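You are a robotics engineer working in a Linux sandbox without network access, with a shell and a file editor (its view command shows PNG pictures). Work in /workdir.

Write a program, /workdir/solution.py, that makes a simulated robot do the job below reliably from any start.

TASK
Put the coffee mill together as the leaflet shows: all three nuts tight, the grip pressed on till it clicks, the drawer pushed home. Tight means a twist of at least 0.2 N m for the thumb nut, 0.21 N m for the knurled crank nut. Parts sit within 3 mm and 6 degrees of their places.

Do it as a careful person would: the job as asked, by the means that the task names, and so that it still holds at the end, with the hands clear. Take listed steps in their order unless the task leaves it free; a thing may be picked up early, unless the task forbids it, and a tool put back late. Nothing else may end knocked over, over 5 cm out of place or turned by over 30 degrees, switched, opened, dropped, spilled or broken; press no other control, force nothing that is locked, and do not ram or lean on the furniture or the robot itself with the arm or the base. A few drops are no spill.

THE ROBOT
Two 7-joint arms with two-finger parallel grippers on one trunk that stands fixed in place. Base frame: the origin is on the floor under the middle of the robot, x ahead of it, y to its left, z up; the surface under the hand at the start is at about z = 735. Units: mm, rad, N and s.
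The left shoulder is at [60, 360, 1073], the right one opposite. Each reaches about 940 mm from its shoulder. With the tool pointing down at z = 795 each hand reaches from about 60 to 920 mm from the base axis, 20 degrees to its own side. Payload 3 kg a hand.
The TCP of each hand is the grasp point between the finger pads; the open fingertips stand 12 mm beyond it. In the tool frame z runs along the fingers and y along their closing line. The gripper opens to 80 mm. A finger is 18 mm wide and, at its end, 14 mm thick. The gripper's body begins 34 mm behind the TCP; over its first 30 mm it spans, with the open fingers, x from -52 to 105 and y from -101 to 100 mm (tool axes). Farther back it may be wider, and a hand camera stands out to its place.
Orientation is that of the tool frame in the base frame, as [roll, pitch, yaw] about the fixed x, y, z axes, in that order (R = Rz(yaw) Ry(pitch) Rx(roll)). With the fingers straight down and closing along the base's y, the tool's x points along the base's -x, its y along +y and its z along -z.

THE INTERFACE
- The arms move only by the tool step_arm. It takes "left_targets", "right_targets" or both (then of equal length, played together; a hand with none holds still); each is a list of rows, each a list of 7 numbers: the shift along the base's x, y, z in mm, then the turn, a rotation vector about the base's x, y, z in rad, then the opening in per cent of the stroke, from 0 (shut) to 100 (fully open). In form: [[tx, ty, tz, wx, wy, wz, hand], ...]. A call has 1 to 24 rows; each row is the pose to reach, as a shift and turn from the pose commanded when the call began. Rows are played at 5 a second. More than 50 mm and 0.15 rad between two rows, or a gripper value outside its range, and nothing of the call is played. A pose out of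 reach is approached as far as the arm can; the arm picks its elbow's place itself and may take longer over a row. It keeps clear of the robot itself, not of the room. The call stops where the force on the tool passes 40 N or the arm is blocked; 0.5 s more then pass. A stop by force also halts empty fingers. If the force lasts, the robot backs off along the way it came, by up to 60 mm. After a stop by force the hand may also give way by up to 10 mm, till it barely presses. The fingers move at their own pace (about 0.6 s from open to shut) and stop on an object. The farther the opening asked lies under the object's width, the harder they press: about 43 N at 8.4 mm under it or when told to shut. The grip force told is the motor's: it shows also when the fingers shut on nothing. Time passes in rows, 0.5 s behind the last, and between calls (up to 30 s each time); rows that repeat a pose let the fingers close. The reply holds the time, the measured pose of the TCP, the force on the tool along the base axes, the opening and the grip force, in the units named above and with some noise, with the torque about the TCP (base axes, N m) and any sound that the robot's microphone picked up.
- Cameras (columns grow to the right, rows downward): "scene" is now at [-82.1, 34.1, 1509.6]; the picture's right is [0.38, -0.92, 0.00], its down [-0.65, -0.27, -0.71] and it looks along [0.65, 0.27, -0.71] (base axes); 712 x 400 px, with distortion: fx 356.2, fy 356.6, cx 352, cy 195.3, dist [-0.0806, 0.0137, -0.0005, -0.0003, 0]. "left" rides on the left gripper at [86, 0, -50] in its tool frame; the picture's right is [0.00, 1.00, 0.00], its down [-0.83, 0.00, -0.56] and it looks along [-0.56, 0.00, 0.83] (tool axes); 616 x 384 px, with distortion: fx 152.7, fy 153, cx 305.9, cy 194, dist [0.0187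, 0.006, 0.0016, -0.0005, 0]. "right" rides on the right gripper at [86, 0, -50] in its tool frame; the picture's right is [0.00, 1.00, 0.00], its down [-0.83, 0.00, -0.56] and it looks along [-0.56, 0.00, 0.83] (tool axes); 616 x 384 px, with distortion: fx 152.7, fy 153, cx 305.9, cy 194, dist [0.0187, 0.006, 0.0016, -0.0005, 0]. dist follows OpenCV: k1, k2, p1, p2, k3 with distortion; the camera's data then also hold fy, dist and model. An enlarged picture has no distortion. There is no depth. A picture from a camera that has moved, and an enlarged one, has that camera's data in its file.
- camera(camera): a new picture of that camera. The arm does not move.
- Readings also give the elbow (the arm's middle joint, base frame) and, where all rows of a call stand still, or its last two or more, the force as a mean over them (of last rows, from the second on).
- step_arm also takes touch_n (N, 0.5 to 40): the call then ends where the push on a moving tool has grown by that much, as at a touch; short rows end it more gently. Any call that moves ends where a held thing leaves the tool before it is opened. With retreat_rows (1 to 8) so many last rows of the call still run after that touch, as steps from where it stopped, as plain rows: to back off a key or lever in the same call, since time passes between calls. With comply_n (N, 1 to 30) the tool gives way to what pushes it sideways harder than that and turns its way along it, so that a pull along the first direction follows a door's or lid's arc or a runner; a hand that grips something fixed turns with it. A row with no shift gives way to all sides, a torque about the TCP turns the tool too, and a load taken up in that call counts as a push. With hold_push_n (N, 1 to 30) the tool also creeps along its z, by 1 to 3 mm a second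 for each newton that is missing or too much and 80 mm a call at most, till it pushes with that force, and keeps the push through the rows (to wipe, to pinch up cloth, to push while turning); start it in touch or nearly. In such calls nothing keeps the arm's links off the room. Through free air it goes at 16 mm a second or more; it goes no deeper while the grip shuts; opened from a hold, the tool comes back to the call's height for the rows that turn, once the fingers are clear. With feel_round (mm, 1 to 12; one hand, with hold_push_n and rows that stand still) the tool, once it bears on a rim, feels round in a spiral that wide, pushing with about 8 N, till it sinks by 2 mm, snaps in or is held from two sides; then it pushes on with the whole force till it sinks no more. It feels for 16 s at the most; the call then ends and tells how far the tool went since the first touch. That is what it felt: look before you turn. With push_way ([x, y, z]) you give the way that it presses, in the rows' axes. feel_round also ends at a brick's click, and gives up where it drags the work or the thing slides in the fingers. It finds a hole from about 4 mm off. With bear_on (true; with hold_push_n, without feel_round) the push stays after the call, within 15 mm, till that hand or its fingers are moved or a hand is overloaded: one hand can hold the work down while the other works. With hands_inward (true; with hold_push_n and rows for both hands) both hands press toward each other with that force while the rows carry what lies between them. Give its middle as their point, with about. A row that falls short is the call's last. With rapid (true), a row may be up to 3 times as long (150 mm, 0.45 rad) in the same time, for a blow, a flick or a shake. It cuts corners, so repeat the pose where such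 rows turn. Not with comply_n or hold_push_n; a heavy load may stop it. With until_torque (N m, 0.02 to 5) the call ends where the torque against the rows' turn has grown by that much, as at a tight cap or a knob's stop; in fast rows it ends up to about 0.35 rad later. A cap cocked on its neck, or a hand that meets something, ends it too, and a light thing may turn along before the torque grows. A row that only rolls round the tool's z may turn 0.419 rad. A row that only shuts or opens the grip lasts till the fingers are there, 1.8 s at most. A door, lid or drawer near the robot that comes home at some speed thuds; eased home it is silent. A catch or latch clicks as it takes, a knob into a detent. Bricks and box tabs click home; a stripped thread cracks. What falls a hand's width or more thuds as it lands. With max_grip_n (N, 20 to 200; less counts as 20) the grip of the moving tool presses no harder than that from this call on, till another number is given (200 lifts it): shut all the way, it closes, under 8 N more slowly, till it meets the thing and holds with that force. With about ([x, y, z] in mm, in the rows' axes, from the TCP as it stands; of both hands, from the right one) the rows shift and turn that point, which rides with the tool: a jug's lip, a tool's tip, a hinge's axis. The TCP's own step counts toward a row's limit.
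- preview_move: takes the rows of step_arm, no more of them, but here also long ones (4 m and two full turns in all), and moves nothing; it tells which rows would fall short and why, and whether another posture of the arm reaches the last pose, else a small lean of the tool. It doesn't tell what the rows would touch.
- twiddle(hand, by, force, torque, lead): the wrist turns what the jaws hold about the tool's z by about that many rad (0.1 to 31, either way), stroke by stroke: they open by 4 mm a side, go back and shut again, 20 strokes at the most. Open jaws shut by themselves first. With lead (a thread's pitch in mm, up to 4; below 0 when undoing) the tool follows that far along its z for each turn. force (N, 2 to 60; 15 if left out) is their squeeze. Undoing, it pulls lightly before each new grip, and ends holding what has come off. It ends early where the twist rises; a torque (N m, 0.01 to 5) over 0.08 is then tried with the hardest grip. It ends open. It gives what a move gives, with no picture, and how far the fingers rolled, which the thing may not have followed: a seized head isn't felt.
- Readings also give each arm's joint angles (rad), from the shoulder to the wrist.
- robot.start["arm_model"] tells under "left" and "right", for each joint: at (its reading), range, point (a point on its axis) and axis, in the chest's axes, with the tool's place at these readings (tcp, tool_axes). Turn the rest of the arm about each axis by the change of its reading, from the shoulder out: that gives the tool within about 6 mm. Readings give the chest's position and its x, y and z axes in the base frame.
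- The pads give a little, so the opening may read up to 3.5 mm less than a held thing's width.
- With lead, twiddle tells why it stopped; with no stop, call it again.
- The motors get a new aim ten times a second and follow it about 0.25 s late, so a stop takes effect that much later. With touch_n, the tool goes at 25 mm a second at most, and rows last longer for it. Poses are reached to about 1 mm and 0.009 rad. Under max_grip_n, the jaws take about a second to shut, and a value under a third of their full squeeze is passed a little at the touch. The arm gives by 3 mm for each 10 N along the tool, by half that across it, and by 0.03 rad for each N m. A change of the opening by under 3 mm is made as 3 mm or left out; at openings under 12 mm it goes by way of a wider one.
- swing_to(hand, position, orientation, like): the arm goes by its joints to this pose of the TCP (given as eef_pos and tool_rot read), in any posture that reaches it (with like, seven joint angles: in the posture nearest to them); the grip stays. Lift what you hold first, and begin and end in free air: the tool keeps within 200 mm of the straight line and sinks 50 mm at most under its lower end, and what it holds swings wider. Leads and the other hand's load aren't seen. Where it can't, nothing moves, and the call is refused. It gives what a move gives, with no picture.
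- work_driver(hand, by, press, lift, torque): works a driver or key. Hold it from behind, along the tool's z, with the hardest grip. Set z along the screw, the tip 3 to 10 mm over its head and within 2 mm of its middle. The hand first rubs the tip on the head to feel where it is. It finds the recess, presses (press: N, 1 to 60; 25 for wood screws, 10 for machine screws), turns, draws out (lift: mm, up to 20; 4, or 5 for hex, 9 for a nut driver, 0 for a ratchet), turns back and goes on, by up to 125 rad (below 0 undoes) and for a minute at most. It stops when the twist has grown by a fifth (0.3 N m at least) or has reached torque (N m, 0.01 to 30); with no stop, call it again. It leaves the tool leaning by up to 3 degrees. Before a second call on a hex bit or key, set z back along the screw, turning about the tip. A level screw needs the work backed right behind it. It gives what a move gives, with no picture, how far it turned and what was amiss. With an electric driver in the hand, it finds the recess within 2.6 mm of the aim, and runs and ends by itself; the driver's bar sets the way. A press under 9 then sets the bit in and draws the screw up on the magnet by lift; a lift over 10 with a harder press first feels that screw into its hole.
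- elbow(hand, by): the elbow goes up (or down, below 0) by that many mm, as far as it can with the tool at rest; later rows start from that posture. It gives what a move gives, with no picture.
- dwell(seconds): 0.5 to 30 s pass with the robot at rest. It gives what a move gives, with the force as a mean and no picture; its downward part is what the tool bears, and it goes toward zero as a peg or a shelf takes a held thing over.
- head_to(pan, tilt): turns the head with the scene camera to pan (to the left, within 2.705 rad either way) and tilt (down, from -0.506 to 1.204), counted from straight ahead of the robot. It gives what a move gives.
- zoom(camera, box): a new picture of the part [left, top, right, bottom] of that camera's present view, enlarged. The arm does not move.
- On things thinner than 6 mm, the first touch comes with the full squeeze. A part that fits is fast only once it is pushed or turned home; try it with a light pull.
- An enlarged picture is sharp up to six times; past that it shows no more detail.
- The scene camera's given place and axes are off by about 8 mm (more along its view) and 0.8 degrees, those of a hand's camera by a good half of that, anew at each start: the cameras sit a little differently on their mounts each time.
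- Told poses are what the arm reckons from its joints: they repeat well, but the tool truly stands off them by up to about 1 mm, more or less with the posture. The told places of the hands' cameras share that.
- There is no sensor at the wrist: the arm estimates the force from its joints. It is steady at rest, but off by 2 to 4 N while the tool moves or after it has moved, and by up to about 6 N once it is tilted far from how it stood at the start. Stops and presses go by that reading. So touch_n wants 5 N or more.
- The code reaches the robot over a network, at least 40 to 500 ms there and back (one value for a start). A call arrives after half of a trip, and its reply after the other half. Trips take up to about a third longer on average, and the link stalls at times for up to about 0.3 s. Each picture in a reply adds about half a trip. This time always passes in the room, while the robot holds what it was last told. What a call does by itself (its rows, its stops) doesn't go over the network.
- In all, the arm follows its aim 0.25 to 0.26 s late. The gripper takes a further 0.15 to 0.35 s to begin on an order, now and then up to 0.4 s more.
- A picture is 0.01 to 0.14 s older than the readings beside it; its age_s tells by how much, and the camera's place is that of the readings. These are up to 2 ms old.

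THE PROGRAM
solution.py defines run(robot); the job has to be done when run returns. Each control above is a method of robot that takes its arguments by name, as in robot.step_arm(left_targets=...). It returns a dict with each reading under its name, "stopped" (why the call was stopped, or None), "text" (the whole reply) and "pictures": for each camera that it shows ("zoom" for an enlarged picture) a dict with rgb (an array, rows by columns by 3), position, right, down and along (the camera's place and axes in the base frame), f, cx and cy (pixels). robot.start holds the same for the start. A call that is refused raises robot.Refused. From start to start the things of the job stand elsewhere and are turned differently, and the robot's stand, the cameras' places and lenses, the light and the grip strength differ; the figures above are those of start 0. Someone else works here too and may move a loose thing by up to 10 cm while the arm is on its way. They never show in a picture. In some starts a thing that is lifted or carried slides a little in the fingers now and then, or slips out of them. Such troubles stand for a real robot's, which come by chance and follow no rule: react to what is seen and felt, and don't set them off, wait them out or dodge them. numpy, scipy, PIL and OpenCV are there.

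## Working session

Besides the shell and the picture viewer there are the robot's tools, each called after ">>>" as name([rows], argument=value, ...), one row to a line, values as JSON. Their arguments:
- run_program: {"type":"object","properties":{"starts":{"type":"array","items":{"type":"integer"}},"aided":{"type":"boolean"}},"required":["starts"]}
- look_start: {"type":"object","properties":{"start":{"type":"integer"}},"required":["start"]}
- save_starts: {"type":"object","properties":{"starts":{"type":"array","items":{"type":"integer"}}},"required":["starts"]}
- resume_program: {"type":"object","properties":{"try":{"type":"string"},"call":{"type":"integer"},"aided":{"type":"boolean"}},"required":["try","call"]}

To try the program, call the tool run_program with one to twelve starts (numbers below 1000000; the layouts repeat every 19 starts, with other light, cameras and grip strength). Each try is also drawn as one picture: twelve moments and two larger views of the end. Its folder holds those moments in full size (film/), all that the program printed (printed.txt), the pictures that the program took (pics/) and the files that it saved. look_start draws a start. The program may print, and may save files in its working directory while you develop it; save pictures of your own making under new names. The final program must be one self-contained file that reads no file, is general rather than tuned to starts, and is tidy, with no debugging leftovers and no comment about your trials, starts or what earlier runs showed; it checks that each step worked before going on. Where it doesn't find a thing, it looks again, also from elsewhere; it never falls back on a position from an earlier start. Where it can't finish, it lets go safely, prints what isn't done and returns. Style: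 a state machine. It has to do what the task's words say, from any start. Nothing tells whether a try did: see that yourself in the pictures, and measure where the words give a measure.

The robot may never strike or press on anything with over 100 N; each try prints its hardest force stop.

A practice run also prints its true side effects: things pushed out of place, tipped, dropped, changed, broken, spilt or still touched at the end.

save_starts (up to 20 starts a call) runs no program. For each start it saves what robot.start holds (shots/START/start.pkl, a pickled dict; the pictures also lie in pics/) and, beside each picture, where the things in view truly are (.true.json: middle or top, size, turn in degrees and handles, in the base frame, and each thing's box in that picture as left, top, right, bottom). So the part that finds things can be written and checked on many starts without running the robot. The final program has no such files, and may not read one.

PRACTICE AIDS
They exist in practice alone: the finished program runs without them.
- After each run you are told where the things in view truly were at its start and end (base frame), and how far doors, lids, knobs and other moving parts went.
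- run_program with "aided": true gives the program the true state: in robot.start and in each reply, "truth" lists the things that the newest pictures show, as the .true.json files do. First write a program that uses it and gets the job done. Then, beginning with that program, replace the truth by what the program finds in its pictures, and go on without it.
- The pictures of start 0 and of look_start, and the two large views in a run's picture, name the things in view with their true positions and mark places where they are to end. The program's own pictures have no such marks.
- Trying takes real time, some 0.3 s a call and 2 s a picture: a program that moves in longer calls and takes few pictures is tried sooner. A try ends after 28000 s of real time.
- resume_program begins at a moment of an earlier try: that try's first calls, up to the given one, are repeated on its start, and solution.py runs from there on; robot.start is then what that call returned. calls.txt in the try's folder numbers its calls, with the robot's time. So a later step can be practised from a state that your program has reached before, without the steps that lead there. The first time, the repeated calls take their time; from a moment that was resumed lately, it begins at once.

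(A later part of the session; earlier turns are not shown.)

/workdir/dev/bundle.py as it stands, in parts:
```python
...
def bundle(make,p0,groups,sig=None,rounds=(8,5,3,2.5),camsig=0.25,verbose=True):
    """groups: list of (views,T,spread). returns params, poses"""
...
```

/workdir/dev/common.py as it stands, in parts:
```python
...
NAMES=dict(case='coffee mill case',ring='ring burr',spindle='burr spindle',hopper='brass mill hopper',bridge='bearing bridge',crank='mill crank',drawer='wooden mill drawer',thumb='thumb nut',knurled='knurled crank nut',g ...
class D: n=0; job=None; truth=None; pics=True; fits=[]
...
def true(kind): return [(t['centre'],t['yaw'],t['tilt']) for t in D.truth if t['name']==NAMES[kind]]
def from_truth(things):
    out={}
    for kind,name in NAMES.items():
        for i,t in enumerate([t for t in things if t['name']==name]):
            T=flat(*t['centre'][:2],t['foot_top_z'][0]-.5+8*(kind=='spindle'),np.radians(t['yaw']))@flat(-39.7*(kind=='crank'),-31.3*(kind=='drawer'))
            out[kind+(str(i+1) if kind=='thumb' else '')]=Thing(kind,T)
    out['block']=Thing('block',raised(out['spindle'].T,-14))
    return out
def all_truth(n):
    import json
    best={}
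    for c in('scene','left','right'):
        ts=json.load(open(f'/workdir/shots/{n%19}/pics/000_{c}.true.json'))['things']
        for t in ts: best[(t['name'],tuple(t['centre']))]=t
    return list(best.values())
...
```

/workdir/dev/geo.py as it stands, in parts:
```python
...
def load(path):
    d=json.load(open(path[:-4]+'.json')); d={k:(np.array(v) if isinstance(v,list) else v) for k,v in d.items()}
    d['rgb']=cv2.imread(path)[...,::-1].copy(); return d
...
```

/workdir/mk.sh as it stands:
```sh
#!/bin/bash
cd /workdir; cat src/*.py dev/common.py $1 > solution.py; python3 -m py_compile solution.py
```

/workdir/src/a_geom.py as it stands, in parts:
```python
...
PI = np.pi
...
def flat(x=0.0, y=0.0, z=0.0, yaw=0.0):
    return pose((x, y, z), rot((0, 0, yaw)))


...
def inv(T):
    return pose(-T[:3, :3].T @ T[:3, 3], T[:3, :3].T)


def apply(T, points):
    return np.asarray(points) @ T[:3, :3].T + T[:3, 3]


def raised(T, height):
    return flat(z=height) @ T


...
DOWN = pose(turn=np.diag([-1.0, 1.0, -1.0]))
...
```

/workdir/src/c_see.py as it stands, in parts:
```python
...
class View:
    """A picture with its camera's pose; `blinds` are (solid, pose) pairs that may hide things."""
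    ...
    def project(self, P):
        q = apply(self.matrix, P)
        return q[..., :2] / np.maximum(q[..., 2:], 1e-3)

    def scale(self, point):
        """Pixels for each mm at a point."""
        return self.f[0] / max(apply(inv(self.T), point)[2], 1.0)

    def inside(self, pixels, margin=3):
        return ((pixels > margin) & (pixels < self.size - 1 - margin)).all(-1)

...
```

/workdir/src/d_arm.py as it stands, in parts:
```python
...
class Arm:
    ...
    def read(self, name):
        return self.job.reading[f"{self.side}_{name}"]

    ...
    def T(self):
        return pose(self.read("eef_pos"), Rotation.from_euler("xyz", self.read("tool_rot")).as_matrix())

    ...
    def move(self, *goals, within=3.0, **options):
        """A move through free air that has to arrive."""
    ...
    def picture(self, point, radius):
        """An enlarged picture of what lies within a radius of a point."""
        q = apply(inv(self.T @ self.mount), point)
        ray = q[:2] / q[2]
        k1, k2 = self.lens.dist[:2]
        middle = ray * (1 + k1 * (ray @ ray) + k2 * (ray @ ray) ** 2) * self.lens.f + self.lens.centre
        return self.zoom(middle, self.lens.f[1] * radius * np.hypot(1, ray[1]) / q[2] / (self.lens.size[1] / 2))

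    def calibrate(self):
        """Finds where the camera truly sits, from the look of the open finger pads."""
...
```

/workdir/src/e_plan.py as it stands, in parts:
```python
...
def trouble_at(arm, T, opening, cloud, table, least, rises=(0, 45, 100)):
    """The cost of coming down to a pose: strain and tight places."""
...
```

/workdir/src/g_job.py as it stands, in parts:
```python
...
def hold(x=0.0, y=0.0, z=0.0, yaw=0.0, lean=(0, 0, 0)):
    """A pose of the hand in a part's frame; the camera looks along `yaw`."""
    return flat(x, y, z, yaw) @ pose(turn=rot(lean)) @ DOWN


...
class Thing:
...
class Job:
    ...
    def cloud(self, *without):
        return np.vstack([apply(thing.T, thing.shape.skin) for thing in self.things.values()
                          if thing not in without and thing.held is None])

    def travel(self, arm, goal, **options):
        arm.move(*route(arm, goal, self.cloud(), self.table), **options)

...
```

```bash
cd /workdir && cat src/d_arm.py src/e_plan.py
```

```text
# ---------------------------------------------------------------- the arms

UPPER_ARM, FOREARM, WRIST_BACK, WRIST_ASIDE = 326.6, 392.8, 207.0, 88.0
TWIST_MIDDLE, TWIST_RANGE = -0.785, 2.86


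class Trouble(Exception):
    """A step did not go as meant."""


def square_to(v, axis):
    return v - (v @ axis) * axis


class Arm:
    def __init__(self, job, side):
        self.job, self.side = job, side
        self.sign = 1 if side == "left" else -1
        start = job.robot.start
        self.lens = View(start["pictures"][side])
        self.shoulder = start["chest position"] + np.array(start["arm_model"][side]["point"][0]) @ start["chest axes"]
        self.mount = inv(self.T) @ self.lens.T
        self.opening = self.width
        self.load = None

    def read(self, name):
        return self.job.reading[f"{self.side}_{name}"]

    @property
    def T(self):
        return pose(self.read("eef_pos"), Rotation.from_euler("xyz", self.read("tool_rot")).as_matrix())

    @property
    def width(self):
        return self.read("grip_width")

    @property
    def force(self):
        return np.array(self.read("wrist_force"))

    def posture(self, T):
        """Elbow, wrist, spare reach, forearm roll and wrist twist (from mid-range) with the elbow up."""
        z, knuckle = T[:3, 2], apply(T, (0, 0, -WRIST_BACK))
        level = unit((knuckle - self.shoulder) * (1, 1, 0))
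        hinge = np.cross((0, 0, 1), level)
        out = ahead = unit(np.cross(z, hinge))
        for _ in range(5):
            wrist = knuckle - WRIST_ASIDE * out
            far = np.linalg.norm(wrist - self.shoulder)
            hinge = unit(np.cross((0, 0, 1), wrist - self.shoulder))
            rise = np.arccos(np.clip((UPPER_ARM ** 2 + far ** 2 - FOREARM ** 2) / (2 * UPPER_ARM * far), -1, 1))
            elbow = self.shoulder + rot(-rise * hinge) @ (wrist - self.shoulder) * UPPER_ARM / far
            found = unit(square_to(rot(0.212 * hinge) @ (wrist - elbow), z))
            out = unit(out + found * np.sign(found @ ahead))
        roll = np.arccos(np.clip(np.cross(out, z) @ hinge, -1, 1))
        twist = wrap(self.sign * np.arctan2(-out @ T[:3, 1], -out @ T[:3, 0]) - TWIST_MIDDLE)
        return elbow, wrist, UPPER_ARM + FOREARM - far, roll, twist

    def bearing(self, T):
        return np.arctan2(T[1, 3] - self.shoulder[1], T[0, 3] - self.shoulder[0])

    def between(self, A, B, pace=45.0, swing=0.14):
        """Poses from A to B that turn the way the wrist can go."""
        yaws = [yaw_of(T @ DOWN) for T in (A, B)]
        leans = [rotvec((flat(yaw=-yaw) @ T @ DOWN)[:3, :3]) for yaw, T in zip(yaws, (A, B))]
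        turn = wrap(yaws[1] - yaws[0])
        if abs(turn) > 0.2:
            wanted = self.sign * (self.posture(B)[4] - self.posture(A)[4]) + wrap(self.bearing(B) - self.bearing(A))
            turn += 2 * PI * round((wanted - turn) / (2 * PI))
        angle = abs(turn) + np.linalg.norm(leans[1] - leans[0])
        n = max(1, int(np.ceil(max(np.linalg.norm(B[:3, 3] - A[:3, 3]) / pace, angle / swing))))
        return [flat(*(A[:3, 3] + s * (B[:3, 3] - A[:3, 3])), yaws[0] + s * turn)
                @ pose(turn=rot(leans[0] + s * (leans[1] - leans[0]))) @ DOWN for s in np.arange(1, n + 1) / n]

    def rows(self, poses, origin):
        return [[float(v) for v in (*(T[:3, 3] - origin[:3, 3]), *rotvec(T[:3, :3] @ origin[:3, :3].T),
                                    np.clip(self.opening / 0.8, 0, 100))] for T in poses]

    def play(self, poses, **options):
        """Runs through the poses; returns why it stopped early, or None."""
        origin = self.T
        for k in range(0, len(poses), 20):
            part = poses[k:k + 20]
            stop = self.job.call("step_arm", **{f"{self.side}_targets": self.rows(part, origin)}, **options)["stopped"]
            if stop:
                return stop
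            origin = part[-1]
        return None

    def go(self, *goals, pace=45.0, swing=0.14, rest=0, **options):
        poses = [self.T]
        for goal in goals:
            poses += self.between(poses[-1], goal, pace, swing)
        return self.play(poses[1:] + poses[-1:] * rest, **options)

    def off(self, goal):
        """How far the tool is from a pose, with a degree counted as two mm."""
        error = inv(goal) @ self.T
        return max(np.linalg.norm(error[:3, 3]), 115 * np.linalg.norm(rotvec(error[:3, :3])))

    def move(self, *goals, within=3.0, **options):
        """A move through free air that has to arrive."""
        stop = self.go(*goals, **options)
        for _ in range(3):
            if stop or not within < self.off(goals[-1]) < 15:
                break
            stop = self.go(goals[-1])
        if stop or self.off(goals[-1]) > max(within, 3):
            raise Trouble(f"the {self.side} arm did not arrive ({stop or 'it fell short'})")

    def jaws(self, opening, **options):
        self.opening = opening
        self.play([self.T], **options)

    def zoom(self, middle, size):
        """An enlarged picture round a pixel; `size` is its share of the whole view."""
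        half = self.lens.size / 2 * np.clip(size, 1 / 6, 0.99)
        middle = np.clip(middle, half + 0.01, self.lens.size - half - 0.01)
        shot = self.job.call("zoom", camera=self.side, box=[float(v) for v in (*(middle - half), *(middle + half))])
        return View(shot["pictures"]["zoom"], self.T @ self.mount, [(Solid(*hand_shape(self.width).pieces[:9]), self.T)])

    def picture(self, point, radius):
        """An enlarged picture of what lies within a radius of a point."""
        q = apply(inv(self.T @ self.mount), point)
        ray = q[:2] / q[2]
        k1, k2 = self.lens.dist[:2]
        middle = ray * (1 + k1 * (ray @ ray) + k2 * (ray @ ray) ** 2) * self.lens.f + self.lens.centre
        return self.zoom(middle, self.lens.f[1] * radius * np.hypot(1, ray[1]) / q[2] / (self.lens.size[1] / 2))

    def calibrate(self):
        """Finds where the camera truly sits, from the look of the open finger pads."""
        pads = pad_edges(self.width - 0.15)

        def outline(view, T):
            return pads[view.inside(view.project(apply(T, pads[:, :3])))]

        for radius, span in ((30, 18), (19, 6)):
            views = [self.picture(apply(self.T, (0, side * (self.width / 2 + 5), 0)), radius) for side in (-1, 1)]
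            for view in views:
                view.T = self.mount
            steps = np.linspace(-span, span, 25)
            shifts = np.stack(np.meshgrid(steps, steps, steps), -1).reshape(-1, 3)
            scores = sum(agreement(view, outline(view, np.eye(4))[::3], shifts, 6) for view in views)
            T, share = snap(outline, pose(shifts[scores.argmax()]), views, [3] * 3 + [0.008] * 3, (10, 7, 5, 3, 2.5, 2.5))
            if share > 0.6:
                self.mount = inv(T) @ self.mount
        return share > 0.6


# ---------------------------------------------------------------- room for the hand

def to_segment(P, a, b):
    along = np.clip((P - a) @ (b - a) / ((b - a) @ (b - a)), 0, 1)
    return np.linalg.norm(P - a - along[:, None] * (b - a), axis=1)


def gaps(arm, T, opening, cloud, table, load=None):
    """The least distance from each piece of the hand, the arm and its load to the points and the table."""
    elbow, wrist = arm.posture(T)[:2]
    pieces = hand_shape(opening).pieces
    local = apply(inv(T), cloud)
    near = local[(abs(local - (25, 0, -75)) < (115, 135, 120)).all(1)]
    found = [piece.distance(near).min(initial=50) for piece in pieces]
    found += [T[2, 3] - table + min((piece.ends * T[2, :3]).min(0).sum() for piece in pieces)]
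    high = cloud[cloud[:, 2] > min(wrist[2], T[2, 3] + 100) - 90]
    for a, b in ((apply(T, (0, 0, -170)), apply(T, (0, 0, -230))), (apply(T, (0, 0, -WRIST_BACK)), wrist), (wrist, elbow)):
        found.append(to_segment(high, a, b).min(initial=200) - 62)
    if load is not None:
        found.append(Box(*SHAPES[load.kind].ends.T).distance(apply(inv(load.held), local)).min(initial=50))
    return np.array(found)


def strain(arm, T):
    """How awkward a pose is for the arm; infinite when it is out of reach."""
    _, _, spare, roll, twist = arm.posture(T)
    if spare < 14 or abs(twist) > TWIST_RANGE - 0.15 - 0.25 * roll or roll > 1.25 or spare > 490:
        return np.inf
    return (max(0, 50 - spare) / 30) ** 2 + (twist / 2.6) ** 4 + (roll / 0.9) ** 2


def trouble_at(arm, T, opening, cloud, table, least, rises=(0, 45, 100)):
    """The cost of coming down to a pose: strain and tight places."""
    cost = max(strain(arm, raised(T, rise)) for rise in (0, rises[-1]))
    if np.isfinite(cost):
        room = np.min([gaps(arm, raised(T, rise), opening, cloud, table) for rise in rises], 0)
        if np.delete(room, -4).min() < least or room[-4] < 0.5:
            return np.inf
        cost += (np.maximum(0, 1 - room / 14) ** 2).sum() * 3
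    return cost


def route(arm, goal, cloud, table):
    """Waypoints to a pose: up, across at the lowest height that is clear, and down."""
    start = arm.T
    for height in np.arange(max(start[2, 3], goal[2, 3]), table + 420, 20):
        A, B = raised(start, height - start[2, 3]), raised(goal, height - goal[2, 3])
        room = [gaps(arm, T, max(arm.opening, arm.width), cloud, table, arm.load).min()
                for T in [A] + arm.between(A, B, 20, 0.15)]
        if min(room) >= min(22, max(6, min(room[0], room[-1]) - 1)):
            return [A, B, goal]
    raise Trouble("no clear way for the arm")
```

```bash
cd /workdir && cat src/g_job.py dev/common.py
```

```text
# ---------------------------------------------------------------- the job

def hold(x=0.0, y=0.0, z=0.0, yaw=0.0, lean=(0, 0, 0)):
    """A pose of the hand in a part's frame; the camera looks along `yaw`."""
    return flat(x, y, z, yaw) @ pose(turn=rot(lean)) @ DOWN


ROUND = np.arange(24) * PI / 12
WIDTHS = dict(ring=42, spindle=12, hopper=2.5, bridge=21.6, thumb=26.4, crank=22, knurled=29.2, grip=31.6, drawer=56.6)
GRASPS = dict(
    ring=[hold(z=21, yaw=a) for a in ROUND],
    spindle=[hold(z=90, yaw=a) for a in ROUND],
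    hopper=[flat(yaw=a) @ hold(y=side * 42.6, z=44.5, lean=(-side * 0.35, 0, 0)) @ pose(turn=rot((0, 0.5, 0)))
            for a in ROUND for side in (-1, 1)],
    bridge=[flat(yaw=a) @ hold(x=37, z=14) for a in (0, PI)],
    thumb=[hold(z=16, yaw=a) for a in ROUND],
    crank=[hold(z=14.5, yaw=a) for a in (0, PI)],
    knurled=[hold(z=16, yaw=a) for a in ROUND],
    grip=[hold(z=26, yaw=a) for a in ROUND],
    drawer=[hold(y=12, z=30, yaw=side * PI / 2, lean=(0, side * 0.45, 0)) @ np.eye(4) for side in (-1, 1)])
TURNS = dict(ring=(0, PI), spindle=ROUND[::6], bridge=(0, PI), crank=(0,), drawer=(0,))
RISES = dict(ring=19, spindle=44, hopper=105, bridge=59, thumb=16, crank=29, knurled=17, grip=23)
DROPS = dict(ring=8, hopper=4, bridge=3)
IN_HAND = (3, 0.3, 3, 0.02, 0.1, 0.02)


class Lost(Trouble):
    """A thing is not where it was thought to be."""


class Thing:
    def __init__(self, kind, T):
        self.kind, self.T = kind, T
        self.held = self.bias = None
        self.done = False

    @property
    def shape(self):
        return SHAPES[self.kind]


class Job:
    def __init__(self, robot):
        self.robot, self.reading = robot, robot.start
        self.arms = [Arm(self, "left"), Arm(self, "right")]
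        self.things = {}

    def call(self, name, **arguments):
        reply = getattr(self.robot, name)(**arguments)
        if "left_eef_pos" in reply:
            self.reading = reply
        return reply

    def cloud(self, *without):
        return np.vstack([apply(thing.T, thing.shape.skin) for thing in self.things.values()
                          if thing not in without and thing.held is None])

    def travel(self, arm, goal, **options):
        arm.move(*route(arm, goal, self.cloud(), self.table), **options)

    def view(self, arm, thing, T):
        """A close picture of a thing at a pose, with all that may hide it."""
        ends = thing.shape.ends
        view = arm.picture(apply(T, ends.mean(0)), np.linalg.norm(ends[1] - ends[0]) * 0.36 + 8)
        view.blinds += self.blinds(thing)
        return view

    def blinds(self, thing):
        for arm in self.arms:
            if arm.load:
                arm.load.T = arm.T @ arm.load.held
        return [(other.shape, other.T) for other in self.things.values()
                if other is not thing and np.linalg.norm(other.T[:2, 3] - thing.T[:2, 3]) < 220]

    def locate(self, arm, thing, earlier=(), span=5):
        view = self.view(arm, thing, thing.T)
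        T, share = best_fit(thing.shape, search(thing.shape, thing.T, [view], XY, span, 1), [view], ON_TABLE)
        if share < 0.45:
            raise Lost(f"the {thing.kind} is not in its place")
        if earlier and np.linalg.norm((T - thing.T)[:3, 3]) < 1.5:
            T, share = refine(thing.shape, T, [*earlier, view], ON_TABLE, reaches=(4, 3, 2.5))
        thing.T = T
        return view

    def seats(self, name):
        kind = self.things[name].kind
        x = dict(thumb1=-POST_X, thumb2=POST_X, grip=CRANK_ARM).get(name, 0)
        seat = flat(0, -48.5, 7) if kind == "drawer" else flat(x, 0, SEATS[kind])
        return [self.things["case"].T @ seat @ flat(yaw=turn) for turn in TURNS.get(kind, ROUND)]

    def plan(self, arm, name):
        thing = self.things[name]
        cloud, opening = self.cloud(thing), WIDTHS[thing.kind] + 15
        known, best = {}, (np.inf, None, None)
        for grasp in GRASPS[thing.kind]:
            first = trouble_at(arm, thing.T @ grasp, opening, cloud, self.table, 3)
            for seat in self.seats(name) if first < best[0] else ():
                T = seat @ grasp
                if thing.kind == "drawer":
                    T = seat @ flat(y=-45) @ grasp
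                T = raised(T, DROPS.get(thing.kind, 0))
                key = (np.round(T, 2) + 0.0).tobytes()
                if key not in known:
                    known[key] = trouble_at(arm, T, opening - 7, cloud, self.table, 0.2)
                if first + known[key] < best[0]:
                    best = (first + known[key], grasp, seat)
        return best

    def pick(self, arm, thing, grasp):
        width = WIDTHS[thing.kind]
        arm.opening = width + 15
        clear = thing.shape.ends[1, 2] + 18 - grasp[2, 3]
        self.travel(arm, raised(thing.T @ grasp, clear + 60))
        high = self.locate(arm, thing)
        arm.move(raised(thing.T @ grasp, clear))
        self.locate(arm, thing, [high])
        if arm.go(thing.T @ grasp, pace=5, touch_n=9):
            arm.go(raised(arm.T, 40))
            raise Trouble(f"the hand met something on its way to the {thing.kind}")
        arm.jaws(0)
        if not width - 4 < arm.width < width + 2.5 + 3 * (thing.kind == "hopper"):
            raise Trouble(f"the {thing.kind} is not between the fingers")
        thing.held, thing.bias, arm.load = inv(arm.T) @ thing.T, np.eye(4), thing
        if thing.kind != "hopper":
            view = self.view(arm, thing, thing.T)
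            T, share = refine(thing.shape, thing.T, [view], (1, 1, 0.03, 0.01, 0.01, 0.05))
            free, _ = refine(thing.shape, T, [view], IN_HAND, pivot=arm.T)
            thing.held, thing.bias = inv(arm.T) @ T, inv(T) @ free
        arm.move(raised(arm.T, 30), pace=10)
        self.check_load(arm)

    def check_load(self, arm):
        thing = arm.load
        T = arm.T @ thing.held @ thing.bias
        view = self.view(arm, thing, T)
        pivot = arm.T @ pose((0, 0, 5))
        spread = (3, 0.6, 3, 0.1, 0.1, 0.1) if thing.kind == "hopper" else IN_HAND
        found, share = refine(thing.shape, T, [view], spread, pivot)
        if share < 0.78:
            others = (-0.1, 0, 0.1) if thing.kind == "hopper" else (0,)
            turns = [about(pivot, (a, b, c)) for a in others for b in np.arange(-4, 5) * 0.06 for c in others]
            starts = search(thing.shape, T, [view], arm.T[:3, [0, 2]].T, 8, 1, turns)[:3]
            found, share = best_fit(thing.shape, [found] + starts, [view], spread, pivot)
        slip = inv(T) @ found
        if np.linalg.norm(slip[:3, 3]) > 0.5 or tilt_of(slip) > 0.012 or abs(yaw_of(slip)) > 0.012:
            thing.held = inv(arm.T) @ found @ inv(thing.bias)
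        thing.T = arm.T @ thing.held

    def sight_case(self, arm):
        case = self.things["case"]
        view = arm.picture(apply(case.T, (0, 0, 85)), 60)
        view.blinds += self.blinds(case)
        spread = (2, 2, 0.15, 0.001, 0.001, 0.03)
        T, share = refine(case.shape, case.T, [view], spread)
        if share < 0.75:
            starts = search(case.shape, case.T, [view], XY, 12, 1.5, [about(case.T, (0, 0, a * 0.03)) for a in range(-4, 5)])
            T, share = best_fit(case.shape, [T] + starts[:2], [view], spread)
        self.move_case(T)

    def move_case(self, T):
        change = T @ inv(self.things["case"].T)
        for thing in self.things.values():
            if thing.done or thing.kind == "case":
                thing.T = change @ thing.T

    def seat(self, arm, seat):
        """Lowers the load onto its seat (given in the case's frame), feeling round where it catches."""
        thing, case = arm.load, self.things["case"]
        rise, enough = RISES[thing.kind], DROPS.get(thing.kind, 1.5)

        def left():
            return (inv(case.T @ seat) @ arm.T @ thing.held)[2, 3]

        self.travel(arm, raised(case.T @ seat @ inv(thing.held), rise + 1))
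        for _ in range(4):
            self.check_load(arm)
            self.sight_case(arm)
            arm.move(raised(case.T @ seat @ inv(thing.held), rise))
            for _ in range(3):
                arm.go(raised(arm.T, enough - 3 - left()), pace=1.6, touch_n=6)
                caught = left()
                print("   down", desc(inv(case.T @ seat) @ arm.T @ thing.held))
                if caught < enough:
                    break
                arm.play([arm.T] * 4, hold_push_n=5, feel_round=2)
                print("   felt", desc(inv(case.T @ seat) @ arm.T @ thing.held))
                if left() < enough or caught - left() < 1.5:
                    break
            self.check_load(arm)
            print("   seen", desc(inv(case.T @ seat) @ arm.T @ thing.held))
            if left() < enough and tilt_of(thing.T) < 0.08:
                return
            rise = min(RISES[thing.kind], left() + 8)
            arm.move(raised(arm.T, rise - left()), pace=5)
        raise Trouble(f"the {thing.kind} does not go onto its seat")

    def release(self, arm, wider=9):
        thing = arm.load
        thing.T = arm.T @ thing.held
        arm.jaws(arm.width + wider)
        thing.held = arm.load = None


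import pickle, os, time
np.set_printoptions(precision=2,suppress=True,linewidth=200)
def desc(T):
    return f'{T[:3,3].round(2)} yaw {np.degrees(yaw_of(T)):.2f} tilt {np.degrees(rotvec((flat(yaw=-yaw_of(T))@T)[:3,:3])[:2]).round(2)}'
NAMES=dict(case='coffee mill case',ring='ring burr',spindle='burr spindle',hopper='brass mill hopper',bridge='bearing bridge',crank='mill crank',drawer='wooden mill drawer',thumb='thumb nut',knurled='knurled crank nut',grip='crank grip',block='spindle block')
class D: n=0; job=None; truth=None; pics=True; fits=[]
def overlay(view,items,name,s=1.0):
    im=cv2.resize(view.rgb[...,::-1],None,fx=s,fy=s,interpolation=cv2.INTER_CUBIC)
    for shape,T in items:
        E=view.outline(shape,T,7/view.scale(T[:3,3]))
        for u in view.project(apply(T,E[:,:3])): cv2.circle(im,(int((u[0]+.5)*s*8-4),int((u[1]+.5)*s*8-4)),6,(255,0,255),-1,cv2.LINE_AA,3)
    cv2.imwrite(f'o{D.n:03d}_{name}.jpg',im,[1,92])
_refine=refine
def refine(shape,T,views,spread,pivot=None,**k):
    T2,q=_refine(shape,T,views,spread,pivot,**k)
    kind=next((k for k,s in SHAPES.items() if s is shape),'x')
    print(f'   [{D.n}] fit {kind} {desc(T2)} share {q:.2f} | moved {desc(inv(T)@T2)}')
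    if D.pics: overlay(views[-1],[(shape,T2)],kind)
    v=views[-1]; pickle.dump((kind,v.rgb,v.f,v.centre,v.T,T2,D.job.reading),open(f'f{D.n:03d}_{kind}.pkl','wb'))
    return T2,q
_call=Job.call
def call(s,name,**k):
    D.n+=1; D.job=s
    r=_call(s,name,**k)
    if r.get('truth'): D.truth=r['truth']
    if name not in('zoom','camera'):
        extra=[l for l in r['text'].split('\n') if not l.startswith(('t:','left_','right_','chest','head ','left joints','right joints','stops so far'))]
        if extra or r['stopped']: print("   !",D.n,name,str(extra or r["stopped"]).replace("the force on the tool changed by as much as was asked; the commanded pose now lies on the row's line, as far along as the tool got","TOUCH")[:260])
    return r
Job.call=call
def show(a,tag=''):
    print(f'[{D.n}]',tag,'t',a.job.reading['t'],desc(a.T@DOWN),'F',a.force,'M',a.read('wrist_torque'),'w',a.width,a.read('grip_force'))
def true(kind): return [(t['centre'],t['yaw'],t['tilt']) for t in D.truth if t['name']==NAMES[kind]]
def from_truth(things):
    out={}
    for kind,name in NAMES.items():
        for i,t in enumerate([t for t in things if t['name']==name]):
            T=flat(*t['centre'][:2],t['foot_top_z'][0]-.5+8*(kind=='spindle'),np.radians(t['yaw']))@flat(-39.7*(kind=='crank'),-31.3*(kind=='drawer'))
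            out[kind+(str(i+1) if kind=='thumb' else '')]=Thing(kind,T)
    out['block']=Thing('block',raised(out['spindle'].T,-14))
    return out
def all_truth(n):
    import json
    best={}
    for c in('scene','left','right'):
        ts=json.load(open(f'/workdir/shots/{n%19}/pics/000_{c}.true.json'))['things']
        for t in ts: best[(t['name'],tuple(t['centre']))]=t
    return list(best.values())
def scene(j,P,rad,name):
    v=j.scene_lens; P=np.array(P,float); uv=v.project(P); h=max(30,rad*v.scale(P))
    uv=np.clip(uv,[h*1.78+1,h+1],[711-h*1.78,399-h])
    r=j.call('zoom',camera='scene',box=[float(x) for x in(uv[0]-h*1.78,uv[1]-h,uv[0]+h*1.78,uv[1]+h)])
    cv2.imwrite(f'o{D.n:03d}_{name}.jpg',r['pictures']['zoom']['rgb'][...,::-1])
def checkpoint(j,tag):
    r=j.robot; j.robot=None
    rd=j.reading; j.reading={k:v for k,v in rd.items() if k!='pictures'}
    st=dict(j.__dict__); arms=[{k:v for k,v in a.__dict__.items() if k not in('job','lens')} for a in j.arms]
    things={k:dict(t.__dict__) for k,t in j.things.items()}
    names={id(t):k for k,t in j.things.items()}
    for a in arms: a['load']=names.get(id(a['load']))
    rest={k:v for k,v in st.items() if k not in('arms','things','robot','reading','scene_lens')}
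    rest={k:(('arm',v.side) if isinstance(v,Arm) else ('thing',names[id(v)]) if isinstance(v,Thing) else v) for k,v in rest.items()}
    pickle.dump((D.n,arms,things,rest),open(f'ck{D.n:03d}.pkl','wb')); j.robot=r; j.reading=rd
    print(f'=== checkpoint {D.n} {tag}')
def restore(robot,path,start):
    st=pickle.load(open(f'/workdir/shots/{start}/start.pkl','rb'))
    now=dict(robot.start); robot.start.update({k:st[k] for k in('pictures','arm_model')})
    j=Job(robot); j.scene_lens=View(st['pictures']['scene']); D.job=j
    D.n,arms,things,rest=pickle.load(open('/workdir/runs/'+path,'rb'))
    for k,d in things.items(): j.things[k]=Thing(d['kind'],d['T']); j.things[k].__dict__.update(d)
    for a,d in zip(j.arms,arms): a.__dict__.update(d); a.load=j.things.get(d['load'])
    for k,v in rest.items():
        if isinstance(v,tuple) and len(v)==2 and isinstance(v[0],str) and v[0] in('arm','thing'): v=j.things[v[1]] if v[0]=='thing' else j.arms[v[1]=='right']
        setattr(j,k,v)
    return j
def after(j,a,th):
    case=j.things['case']
    j.release(a); a.move(raised(a.T,max(40,915-a.T[2,3]+25)),pace=15); show(a,'clear')
    th.T=raised(th.T,-(th.T[2,3]-case.T[2,3]-SEATS[th.kind])); th.done=True; j.sight_case(a)
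    v=j.view(a,th,th.T)
    th.T,q=best_fit(th.shape,search(th.shape,th.T,[v],XY,5,1),[v],(1,1,1,.03,.03,.05)); print('in case',desc(inv(case.T)@th.T),true(th.kind),true('case'))
def say(r): print('   TEXT',[l for l in r['text'].split('\n') if not l.startswith(('t:','left_','right_','chest','head ','left joints','right joints','stops so far'))],{k:v for k,v in r.items() if not k.startswith(('left_','right_','chest','head','text','truth','pictures'))})
```

```bash
cd /workdir && cat dev/e6.py; echo ------; cat dev/e9.py; echo ------; cat dev/s1.py; echo ------; cat dev/t_find.py; echo ------; cat dev/base.py; echo -----; cat dev/bundle.py; ls runs runs/016* | head -120
```

```text
def after(j,a,th):
    case=j.things['case']
    j.release(a); a.move(raised(a.T,max(40,915-a.T[2,3]+25)),pace=15); show(a,'clear')
    th.T=raised(th.T,-(th.T[2,3]-case.T[2,3]-SEATS[th.kind])); th.done=True; j.sight_case(a)
    v=j.view(a,th,th.T)
    th.T,q=best_fit(th.shape,search(th.shape,th.T,[v],XY,5,1),[v],(1,1,1,.03,.03,.05)); print('in case',desc(inv(case.T)@th.T),true(th.kind),true('case'))
def run(robot):
    j=restore(robot,'008_start2/ck010.pkl',2); a,b=j.arms
    j.things['leaflet']=Thing('leaflet',flat(826,669,735,np.radians(-97)))
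    case=j.things['case']
    for name in('ring','spindle','hopper','bridge'):
        th=j.things[name]
        cost,grasp,seat=j.plan(a,name); print(name,cost,desc(grasp@DOWN),desc(seat))
        j.pick(a,th,grasp); show(a,'picked'); print('held',desc(inv(th.held)@DOWN))
        checkpoint(j,name+' picked')
        j.seat(a,inv(case.T)@seat); show(a,'seated')
        after(j,a,th)
        checkpoint(j,name+' done')
------
def run(robot):
    j=restore(robot,'016_start2/ck102.pkl',2); a,b=j.arms
    case=j.things['case']; th=j.things['bridge']
    j.seat(a,flat(z=SHOULDER)); after(j,a,th); checkpoint(j,'bridge done')
    name='thumb2'; th=j.things[name]
    cost,grasp,seat=j.plan(a,name); print(name,cost,desc(grasp@DOWN),desc(seat))
    seat=inv(case.T)@seat
    j.pick(a,th,grasp); show(a,'picked'); print('held',desc(inv(th.held)@DOWN))
    def where(): return inv(case.T@seat)@a.T@th.held
    j.travel(a,raised(case.T@seat@inv(th.held),22)); j.check_load(a); j.sight_case(a)
    a.move(raised(case.T@seat@inv(th.held),13)); j.check_load(a)
    checkpoint(j,'over post')
    a.go(raised(a.T,-13),pace=1,touch_n=6); show(a,'down'); print(desc(where())); j.check_load(a)
    for k in range(4):
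        r=j.call('twiddle',hand='left',by=6.28,force=15,torque=0.3,lead=1.0); say(r); show(a,'twiddled'); print(desc(where()))
        v=a.picture(apply(case.T@seat,(0,0,12)),22); v.blinds+=j.blinds(th)
        T0=a.T@th.held
        T,q=best_fit(th.shape,search(th.shape,T0,[v],np.eye(3)[1:],6,1),[v],(.3,.3,3,.03,.03,.05)); print('nut',desc(inv(case.T@seat)@T),true('thumb'))
------
def run(robot):
    j=Job(robot); D.job=j; j.table=735
    cam=camera_pose(robot.start['pictures']['scene'])
    mid=cam[:3,3]+cam[:3,2]*(j.table-cam[2,3])/cam[2,2]
    main,other=j.arms if mid[1]>0 else j.arms[::-1]
    views=[];back=[];cal=[]
    def shoot(a,y,c):
        a.move(raised(a.T,max(0,1085-a.T[2,3])),flat(480,y,1085)@DOWN,rest=1)
        if c:
            for side in(-1,1):
                v=a.picture(apply(a.T,(0,side*45,0)),19); cal.append((v.rgb,v.f,v.centre,a.mount,a.T,a.width))
            print('cal %.2f'%a.calibrate(),end=' ')
        for dv in(-87,0):
            for du in(-82,82):
                v=a.zoom(a.lens.centre+(du,dv),.29); views.append((v.rgb,v.f,v.centre,v.T,a.T,a.width))
        v=a.zoom(a.lens.centre+(0,50),.55); back.append((v.rgb,v.f,v.centre,v.T,a.T,a.width))
    shoot(other,mid[1]-main.sign*310,1)
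    other.move(flat(400,other.sign*400,1100)@DOWN)
    shoot(main,mid[1]+main.sign*390,1); shoot(main,mid[1]+main.sign*40,0)
    pickle.dump((mid,views,back,cal),open('survey.pkl','wb'))
------
exec(open('/workdir/dev/bundle.py').read())
import glob
for n in map(int,sys.argv[1:]):
    mid,views,back,cal=pickle.load(open(glob.glob(f'/workdir/runs/0[12][90]_start{n}/survey.pkl')[0],'rb'))
    tr=from_truth(all_truth(n)); t0=time.time()
    vs=[mkview(v) for v in views]; ch=Chart(vs,(330,mid[1]-700),(960,mid[1]+700),735.)
    top=ch.table_top(); ch.allowed=inside_by(top,ch.cells)>8
    wide=Chart([mkview(v) for v in back],(500,mid[1]-700),(1010,mid[1]+800),735.)
    got=[]; s=f'{n} top {top.min(0).round()} {top.max(0).round()}'
    for kind in LEVELS:
        fits=(wide if kind=='leaflet' else ch).find(kind,got,3 if kind=='thumb' else 2)
        k=1+(kind=='thumb')
        s+=f' {kind[:2]}'
        for q,T in fits[:k]:
            d,nm=min((np.linalg.norm(t.T[:2,3]-T[:2,3]),k) for k,t in tr.items() if k!='spindle')
            e=abs(np.degrees(wrap(yaw_of(T)-yaw_of(tr[nm].T),PERIODS.get(kind,PI)))) if kind in PERIODS or kind=='ring' else 0
            s+=f' {q*100:.0f}'+('' if d<3 and nm.startswith(kind) and e<4 else f'({T[0,3]:.0f},{T[1,3]:.0f},{np.degrees(yaw_of(T)):.0f})')
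            if kind=='case':
                m=[likeness(SHAPES['case'],T@flat(yaw=a),vs,Box(32,(-49,0),(7.5,52))) for a in (0,PI)]
                if abs(wrap(yaw_of(T)-yaw_of(tr['case'].T)))>1: m=m[::-1]
                T2,_=refine(SHAPES['case'],T,vs,(5,5,10,.003,.003,.1),reaches=(4,3,2.5))
                s+=f'[front {m[0]:.2f} back {m[1]:.2f} z {T2[2,3]:.1f}]'
            got.append(Thing(kind,T))
            for v in vs: v.blinds.append((SHAPES[kind],T))
        s+=f'/{fits[k][0]*100:.0f}'
    pickle.dump(({t.kind+str(i):t.T for i,t in enumerate(got)},top),open(f'/workdir/dev/found{n}.pkl','wb'))
    print(s,f'{time.time()-t0:.0f}s',flush=True)
------
import sys,os
src=''.join(open(f'/workdir/src/{n}').read() for n in sorted(os.listdir('/workdir/src')) if n.endswith('.py'))
exec(compile(src,'src','exec'))
_r=refine
exec(compile(open('/workdir/dev/common.py').read(),'common','exec'))
refine=_r
def draw(view,items,s=1.5,gap=7):
    im=cv2.resize(view.rgb[...,::-1],None,fx=s,fy=s,interpolation=cv2.INTER_CUBIC)
    for shape,T in items:
        E=view.outline(shape,T,gap/view.scale(T[:3,3]))
        for u in view.project(apply(T,E[:,:3])): cv2.circle(im,(int((u[0]+.5)*s*8-4),int((u[1]+.5)*s*8-4)),7,(255,0,255),-1,cv2.LINE_AA,3)
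    return im
class Fake: pass
def fake_job(n):
    r=Fake(); r.start=pickle.load(open(f'/workdir/shots/{n}/start.pkl','rb')); j=Job(r); j.things=from_truth(all_truth(n)); j.table=734.5
    return j
def loadfit(p):
    kind,rgb,f,c,cam,T,rd=pickle.load(open(p,'rb'))
    v=View(dict(rgb=rgb,f=f[0],fy=f[1],cx=c[0],cy=c[1]),cam)
    hs=[(pose(rd[s+'_eef_pos'],Rotation.from_euler('xyz',rd[s+'_tool_rot']).as_matrix()),rd[s+'_grip_width']) for s in('left','right')]
    H,w=min(hs,key=lambda h:np.linalg.norm(h[0][:3,3]-cam[:3,3])); v.blinds=[(Solid(*hand_shape(w).pieces[:9]),H)]; v.hand=H; v.w=w
    return kind,v,T
def mkview(v):
    w=View(dict(rgb=v[0],f=v[1][0],fy=v[1][1],cx=v[2][0],cy=v[2][1]),v[3]); w.blinds=[(Solid(*hand_shape(v[5]).pieces[:9]),v[4])]; return w
-----
exec(open('/workdir/dev/base.py').read())
from scipy.spatial import cKDTree
from scipy.optimize import least_squares
def bundle(make,p0,groups,sig=None,rounds=(8,5,3,2.5),camsig=0.25,verbose=True):
    """groups: list of (views,T,spread). returns params, poses"""
    names=list(p0); p=np.array([p0[k] for k in names],float); pstart=p.copy()
    sig=np.array([(sig or {}).get(k,2.0) for k in names])
    Ts=[g[1] for g in groups]; X=[np.zeros(6) for g in groups]
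    for reach in rounds:
      for it in range(2):
        S=make(dict(zip(names,p))); Ss=[make(dict(zip(names,p+0.05*np.eye(len(p))[i]))) for i in range(len(p))]
        n=len(p)+6*len(groups); H=np.zeros((n,n)); g=np.zeros(n); shares=[]
        for gi,(views,T0,spread) in enumerate(groups):
            T=T0@nudge(X[gi])
            for v in views:
                gap=max(.5,4/v.scale(T[:3,3])); E=v.outline(S,T,gap)
                px,nm=v.across(carry(T,E)); off,con=v.seek(px,nm,reach)
                J=np.zeros((len(E),n)); eye=apply(inv(T),v.T[:3,3])
                for i,S2 in enumerate(Ss):
                    E2=S2.edges(eye,gap/2); k=cKDTree(np.c_[E2[:,:3],abs(E2[:,3:])*.5]).query(np.c_[E[:,:3],abs(E[:,3:])*.5])[1]
                    p2,n2=v.across(carry(T,E2[k])); d=p2-px
                    E1=S.edges(eye,gap/2) if i==0 else E1
                    if i==0:
                        k1=cKDTree(np.c_[E1[:,:3],abs(E1[:,3:])*.5]).query(np.c_[E[:,:3],abs(E[:,3:])*.5])[1]; p1,n1=v.across(carry(T,E1[k1])); base=((p1-px)*unit(nm+n1*np.sign((n1*nm).sum(1))[:,None])).sum(1)
                    J[:,i]=np.clip(((d*unit(nm+n2*np.sign((n2*nm).sum(1))[:,None])).sum(1)-base)/.05,-2*v.scale(T[:3,3]),2*v.scale(T[:3,3]))
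                for i,d in enumerate(np.diag([1e-2]*3+[1e-4]*3)):
                    J[:,len(p)+6*gi+i]=((v.project(apply(T0@nudge(X[gi]+d),E[:,:3]))-px)*nm).sum(1)/d.sum()
                w=con/(con+8)/(1+(off/max(.8,reach/2.5))**2)**2/4
                H+=J.T@(J*w[:,None]); g+=J.T@(w*off); shares.append(((abs(off)<1.2)&(con>4)).mean())
        pr=np.r_[sig,np.concatenate([np.array(g_[2],float) for g_ in groups])]**-2
        cur=np.r_[p-pstart,np.concatenate(X)]
        d=np.linalg.solve(H+np.diag(pr),g-pr*cur); p=p+d[:len(p)]
        X=[x+d[len(p)+6*i:len(p)+6*i+6] for i,x in enumerate(X)]
    sd=np.sqrt(np.diag(np.linalg.inv(H+np.diag(pr))))
    if verbose: print(' '.join(f'{k}={x:.2f}({s:.2f})' for k,x,s in zip(names,p,sd)),'\nshares',np.round(shares,2))
    return dict(zip(names,p)),[g[1]@nudge(x) for g,x in zip(groups,X)]
def tile(ims,cols):
    ims=ims+[ims[0]*0]*(-len(ims)%cols)
    return np.vstack([np.hstack(ims[i:i+cols]) for i in range(0,len(ims),cols)])
runs:
002_start1
003_start1
004_start1
005_start1
006_start0
007_start2
008_start2
009_start2
010_start2
011_start2
012_start2
013_start2
014_start2
015_start2
016_start2
017_start2
018_start0
018_start1
018_start17
018_start2
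018_start3
019_start0
019_start1
019_start10
019_start11
019_start2
019_start3
019_start4
019_start5
019_start6
019_start7
019_start8
019_start9
020_start12
020_start13
020_start14
020_start15
020_start16
020_start17
020_start18

runs/016_start2:
calls.txt
ck019.pkl
ck050.pkl
ck059.pkl
ck070.pkl
ck079.pkl
ck092.pkl
ck102.pkl
f012_ring.pkl
f014_ring.pkl
f017_ring.pkl
f019_ring.pkl
f021_ring.pkl
f022_case.pkl
f028_ring.pkl
f030_ring.pkl
f031_case.pkl
f037_ring.pkl
f039_ring.pkl
f040_case.pkl
f046_ring.pkl
f049_case.pkl
f050_ring.pkl
f052_spindle.pkl
f054_spindle.pkl
f057_spindle.pkl
f059_spindle.pkl
f061_spindle.pkl
f062_case.pkl
f066_spindle.pkl
f069_case.pkl
f070_spindle.pkl
f073_hopper.pkl
f075_hopper.pkl
f079_hopper.pkl
f081_hopper.pkl
f082_case.pkl
f088_hopper.pkl
f091_case.pkl
f092_hopper.pkl
f095_bridge.pkl
f097_bridge.pkl
f100_bridge.pkl
f102_bridge.pkl
f104_bridge.pkl
f105_case.pkl
f109_bridge.pkl
f111_bridge.pkl
f112_case.pkl
f115_bridge.pkl
f117_bridge.pkl
f118_case.pkl
f121_bridge.pkl
f123_bridge.pkl
f124_case.pkl
f128_bridge.pkl
film
film.png
o012_ring.jpg
o014_ring.jpg
o017_ring.jpg
o019_ring.jpg
o021_ring.jpg
o022_case.jpg
o028_ring.jpg
o030_ring.jpg
o031_case.jpg
o037_ring.jpg
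o039_ring.jpg
o040_case.jpg
o046_ring.jpg
o049_case.jpg
o050_ring.jpg
o052_spindle.jpg
o054_spindle.jpg
o057_spindle.jpg
o059_spindle.jpg
```

View /workdir/start0/pics/000_scene.png

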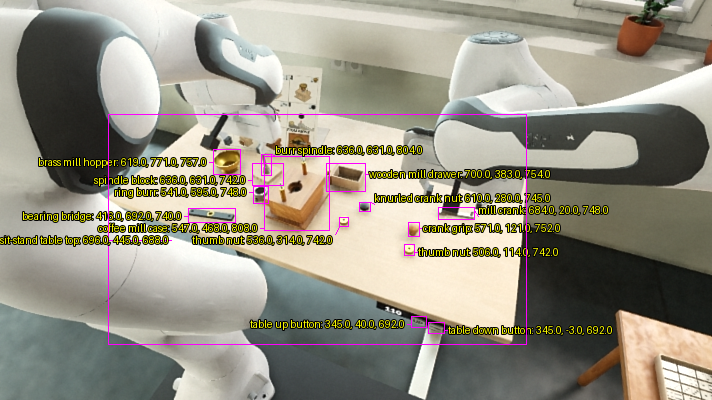

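```bash
cd /workdir && cat > dev/t_case.py <<'EOF'
exec(open('/workdir/dev/bundle.py').read())
import glob
ims=[];G=[]
for n in range(19):
    mid,views,back,cal=pickle.load(open(glob.glob(f'/workdir/runs/0[12][90]_start{n}/survey.pkl')[0],'rb'))
    tr=from_truth(all_truth(n)); T=tr['case'].T
    for v in map(mkview,views):
        eye=apply(inv(T),v.T[:3,3]); 
        if v.inside(v.project(apply(T,[(0,-60,20)])),60).all() and eye[1]<-120:
            print(n,eye.round(),v.scale(T[:3,3]).round(2)); G.append((n,v,T,eye))
pickle.dump([(n,v.rgb,v.f,v.centre,v.T,T,eye) for n,v,T,eye in G],open('dev/casefront.pkl','wb'))
EOF
python3 dev/t_case.py; ls runs/00[2-7]*/ | head -80; python3 - <<'EOF'
import json
t=json.load(open('/workdir/shots/2/pics/000_scene.true.json'))
for x in t['things']:
    if x['name'] in('coffee mill case','wooden mill drawer','crank grip','mill crank'): print(x)
print([k for k in t])
EOF
```

```text
0 [ 163. -251.  400.] 1.26
1 [ 369. -318.  399.] 0.96
1 [-320. -476.  403.] 0.96
1 [  19. -399.  404.] 0.95
2 [ 134. -362.  404.] 1.14
3 [ -17. -465.  401.] 0.98
3 [ 275. -269.  402.] 0.97
4 [-449. -287.  397.] 1.1
5 [ 442. -272.  401.] 1.08
5 [-249. -298.  399.] 1.08
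5 [ 101. -285.  399.] 1.08
6 [ 188. -358.  404.] 1.15
7 [-253. -295.  402.] 1.15
9 [-374. -235.  401.] 1.21
10 [ 235. -302.  397.] 1.07
12 [  48. -448.  395.] 1.14
13 [-239. -212.  399.] 1.16
13 [ 112. -230.  401.] 1.16
14 [-207. -351.  398.] 1.17
15 [ 254. -298.  402.] 1.09
16 [-268. -276.  397.] 1.09
16 [  83. -288.  398.] 1.08
17 [-190. -300.  394.] 1.12
18 [-194. -451.  402.] 0.99
18 [-338. -135.  403.] 0.99
runs/002_start1/:
calls.txt
film
film.png
pics
printed.txt
solution.py
z0_zoom.png
z10_zoom.png
z11_zoom.png
z1_zoom.png
z2_zoom.png
z3_zoom.png
z4_zoom.png
z5_zoom.png
z6_zoom.png
z7_zoom.png
z8_zoom.png
z9_zoom.png

runs/003_start1/:
calls.txt
film
film.png
pics
printed.txt
solution.py

runs/004_start1/:
calls.txt
film
film.png
pics
printed.txt
solution.py

runs/005_start1/:
calls.txt
film
film.png
log.pkl
pics
printed.txt
solution.py
v00_hopper.png
v01_hopper.png
v02_hopper.png
v03_bridge.png
v04_bridge.png
v05_f80.png
v06_f80.png
v07_f24.png
v08_f24.png
v09_f0.png
v10_f0.png
v11_ring.png
v12_ring.png
v13_spindle.png
v14_spindle.png
v15_spindle.png
v16_spindle.png
v17_spindle.png
v18_spindle.png
v19_drawer.png
v20_drawer.png
v21_drawer.png
v22_drawer.png
v23_crank.png
v24_crank.png
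v25_crank.png
v26_thumb.png
v27_thumb.png
v28_knurl.png
v29_knurl.png
v30_grip.png
v31_grip.png
v32_case.png
v33_case.png
v34_case.png
v35_case.png
{'name': 'coffee mill case', 'centre': [626.0, 311.0, 808.0], 'size': [160.0, 132.0, 147.0], 'yaw': -163.0, 'tilt': 0, 'foot_top_z': [735.0, 882.0], 'box': [310, 128, 351, 192]}
{'name': 'mill crank', 'centre': [637.0, -55.0, 748.0], 'size': [103.0, 22.0, 27.0], 'yaw': -12.0, 'tilt': 0, 'foot_top_z': [735.0, 762.0], 'box': [432, 182, 447, 208]}
{'name': 'wooden mill drawer', 'centre': [436.0, 376.0, 754.0], 'size': [67.0, 120.0, 39.0], 'yaw': 177.0, 'tilt': 0, 'foot_top_z': [735.0, 774.0], 'box': [271, 193, 313, 224]}
{'name': 'crank grip', 'centre': [458.0, 85.0, 752.0], 'size': [31.0, 31.0, 34.0], 'yaw': -107.0, 'tilt': 0, 'foot_top_z': [735.0, 769.0], 'box': [381, 220, 392, 233]}
['time_s', 'things']
```

```bash
cd /workdir && cat > dev/e10.py <<'EOF'
def setup(robot,n):
    j=Job(robot); D.job=j; j.table=734.5; j.things=from_truth(all_truth(n)); j.scene_lens=View(robot.start['pictures']['scene'])
    found,top=pickle.load(open(f'/workdir/dev/found{n%19}.pkl','rb')); j.things['leaflet']=Thing('leaflet',found['leaflet0']); j.top=top
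    return j
def which(robot):
    c=[t for t in robot.start['truth'] if t['name']==NAMES['case']][0]['centre']
    return min(range(19),key=lambda n:np.linalg.norm(from_truth(all_truth(n))['case'].T[:2,3]-c[:2]))
def run(robot):
    j=setup(robot,which(robot)); a,b=j.arms
    b.move(raised(b.T,max(0,1085-b.T[2,3])),flat(400,-400,1100)@DOWN)
    print('cal',a.calibrate())
    out=[]
    for name,look,rad,far,zs in(('case',(0,-50,45),60,130,(45,110)),('drawer',(0,25,20),55,110,(70,))):
        th=j.things[name]
        for ang in(0,-.6,.6,-1.4,1.4):
            for z in zs:
                T=th.T@flat(yaw=ang)@hold(y=-far,z=z,yaw=PI/2)
                c=trouble_at(a,T,80,j.cloud(),j.table,12)
                print(name,ang,z,c)
                if np.isfinite(c):
                    j.travel(a,T,rest=1)
                    v=a.picture(apply(th.T,look),rad); out.append((name,th.T,(v.rgb,v.f,v.centre,v.T,a.T,a.width)))
    pickle.dump(out,open('views.pkl','wb'))
    a.move(raised(a.T,200))
EOF
./mk.sh dev/e10.py
```

```text
(no output)
```

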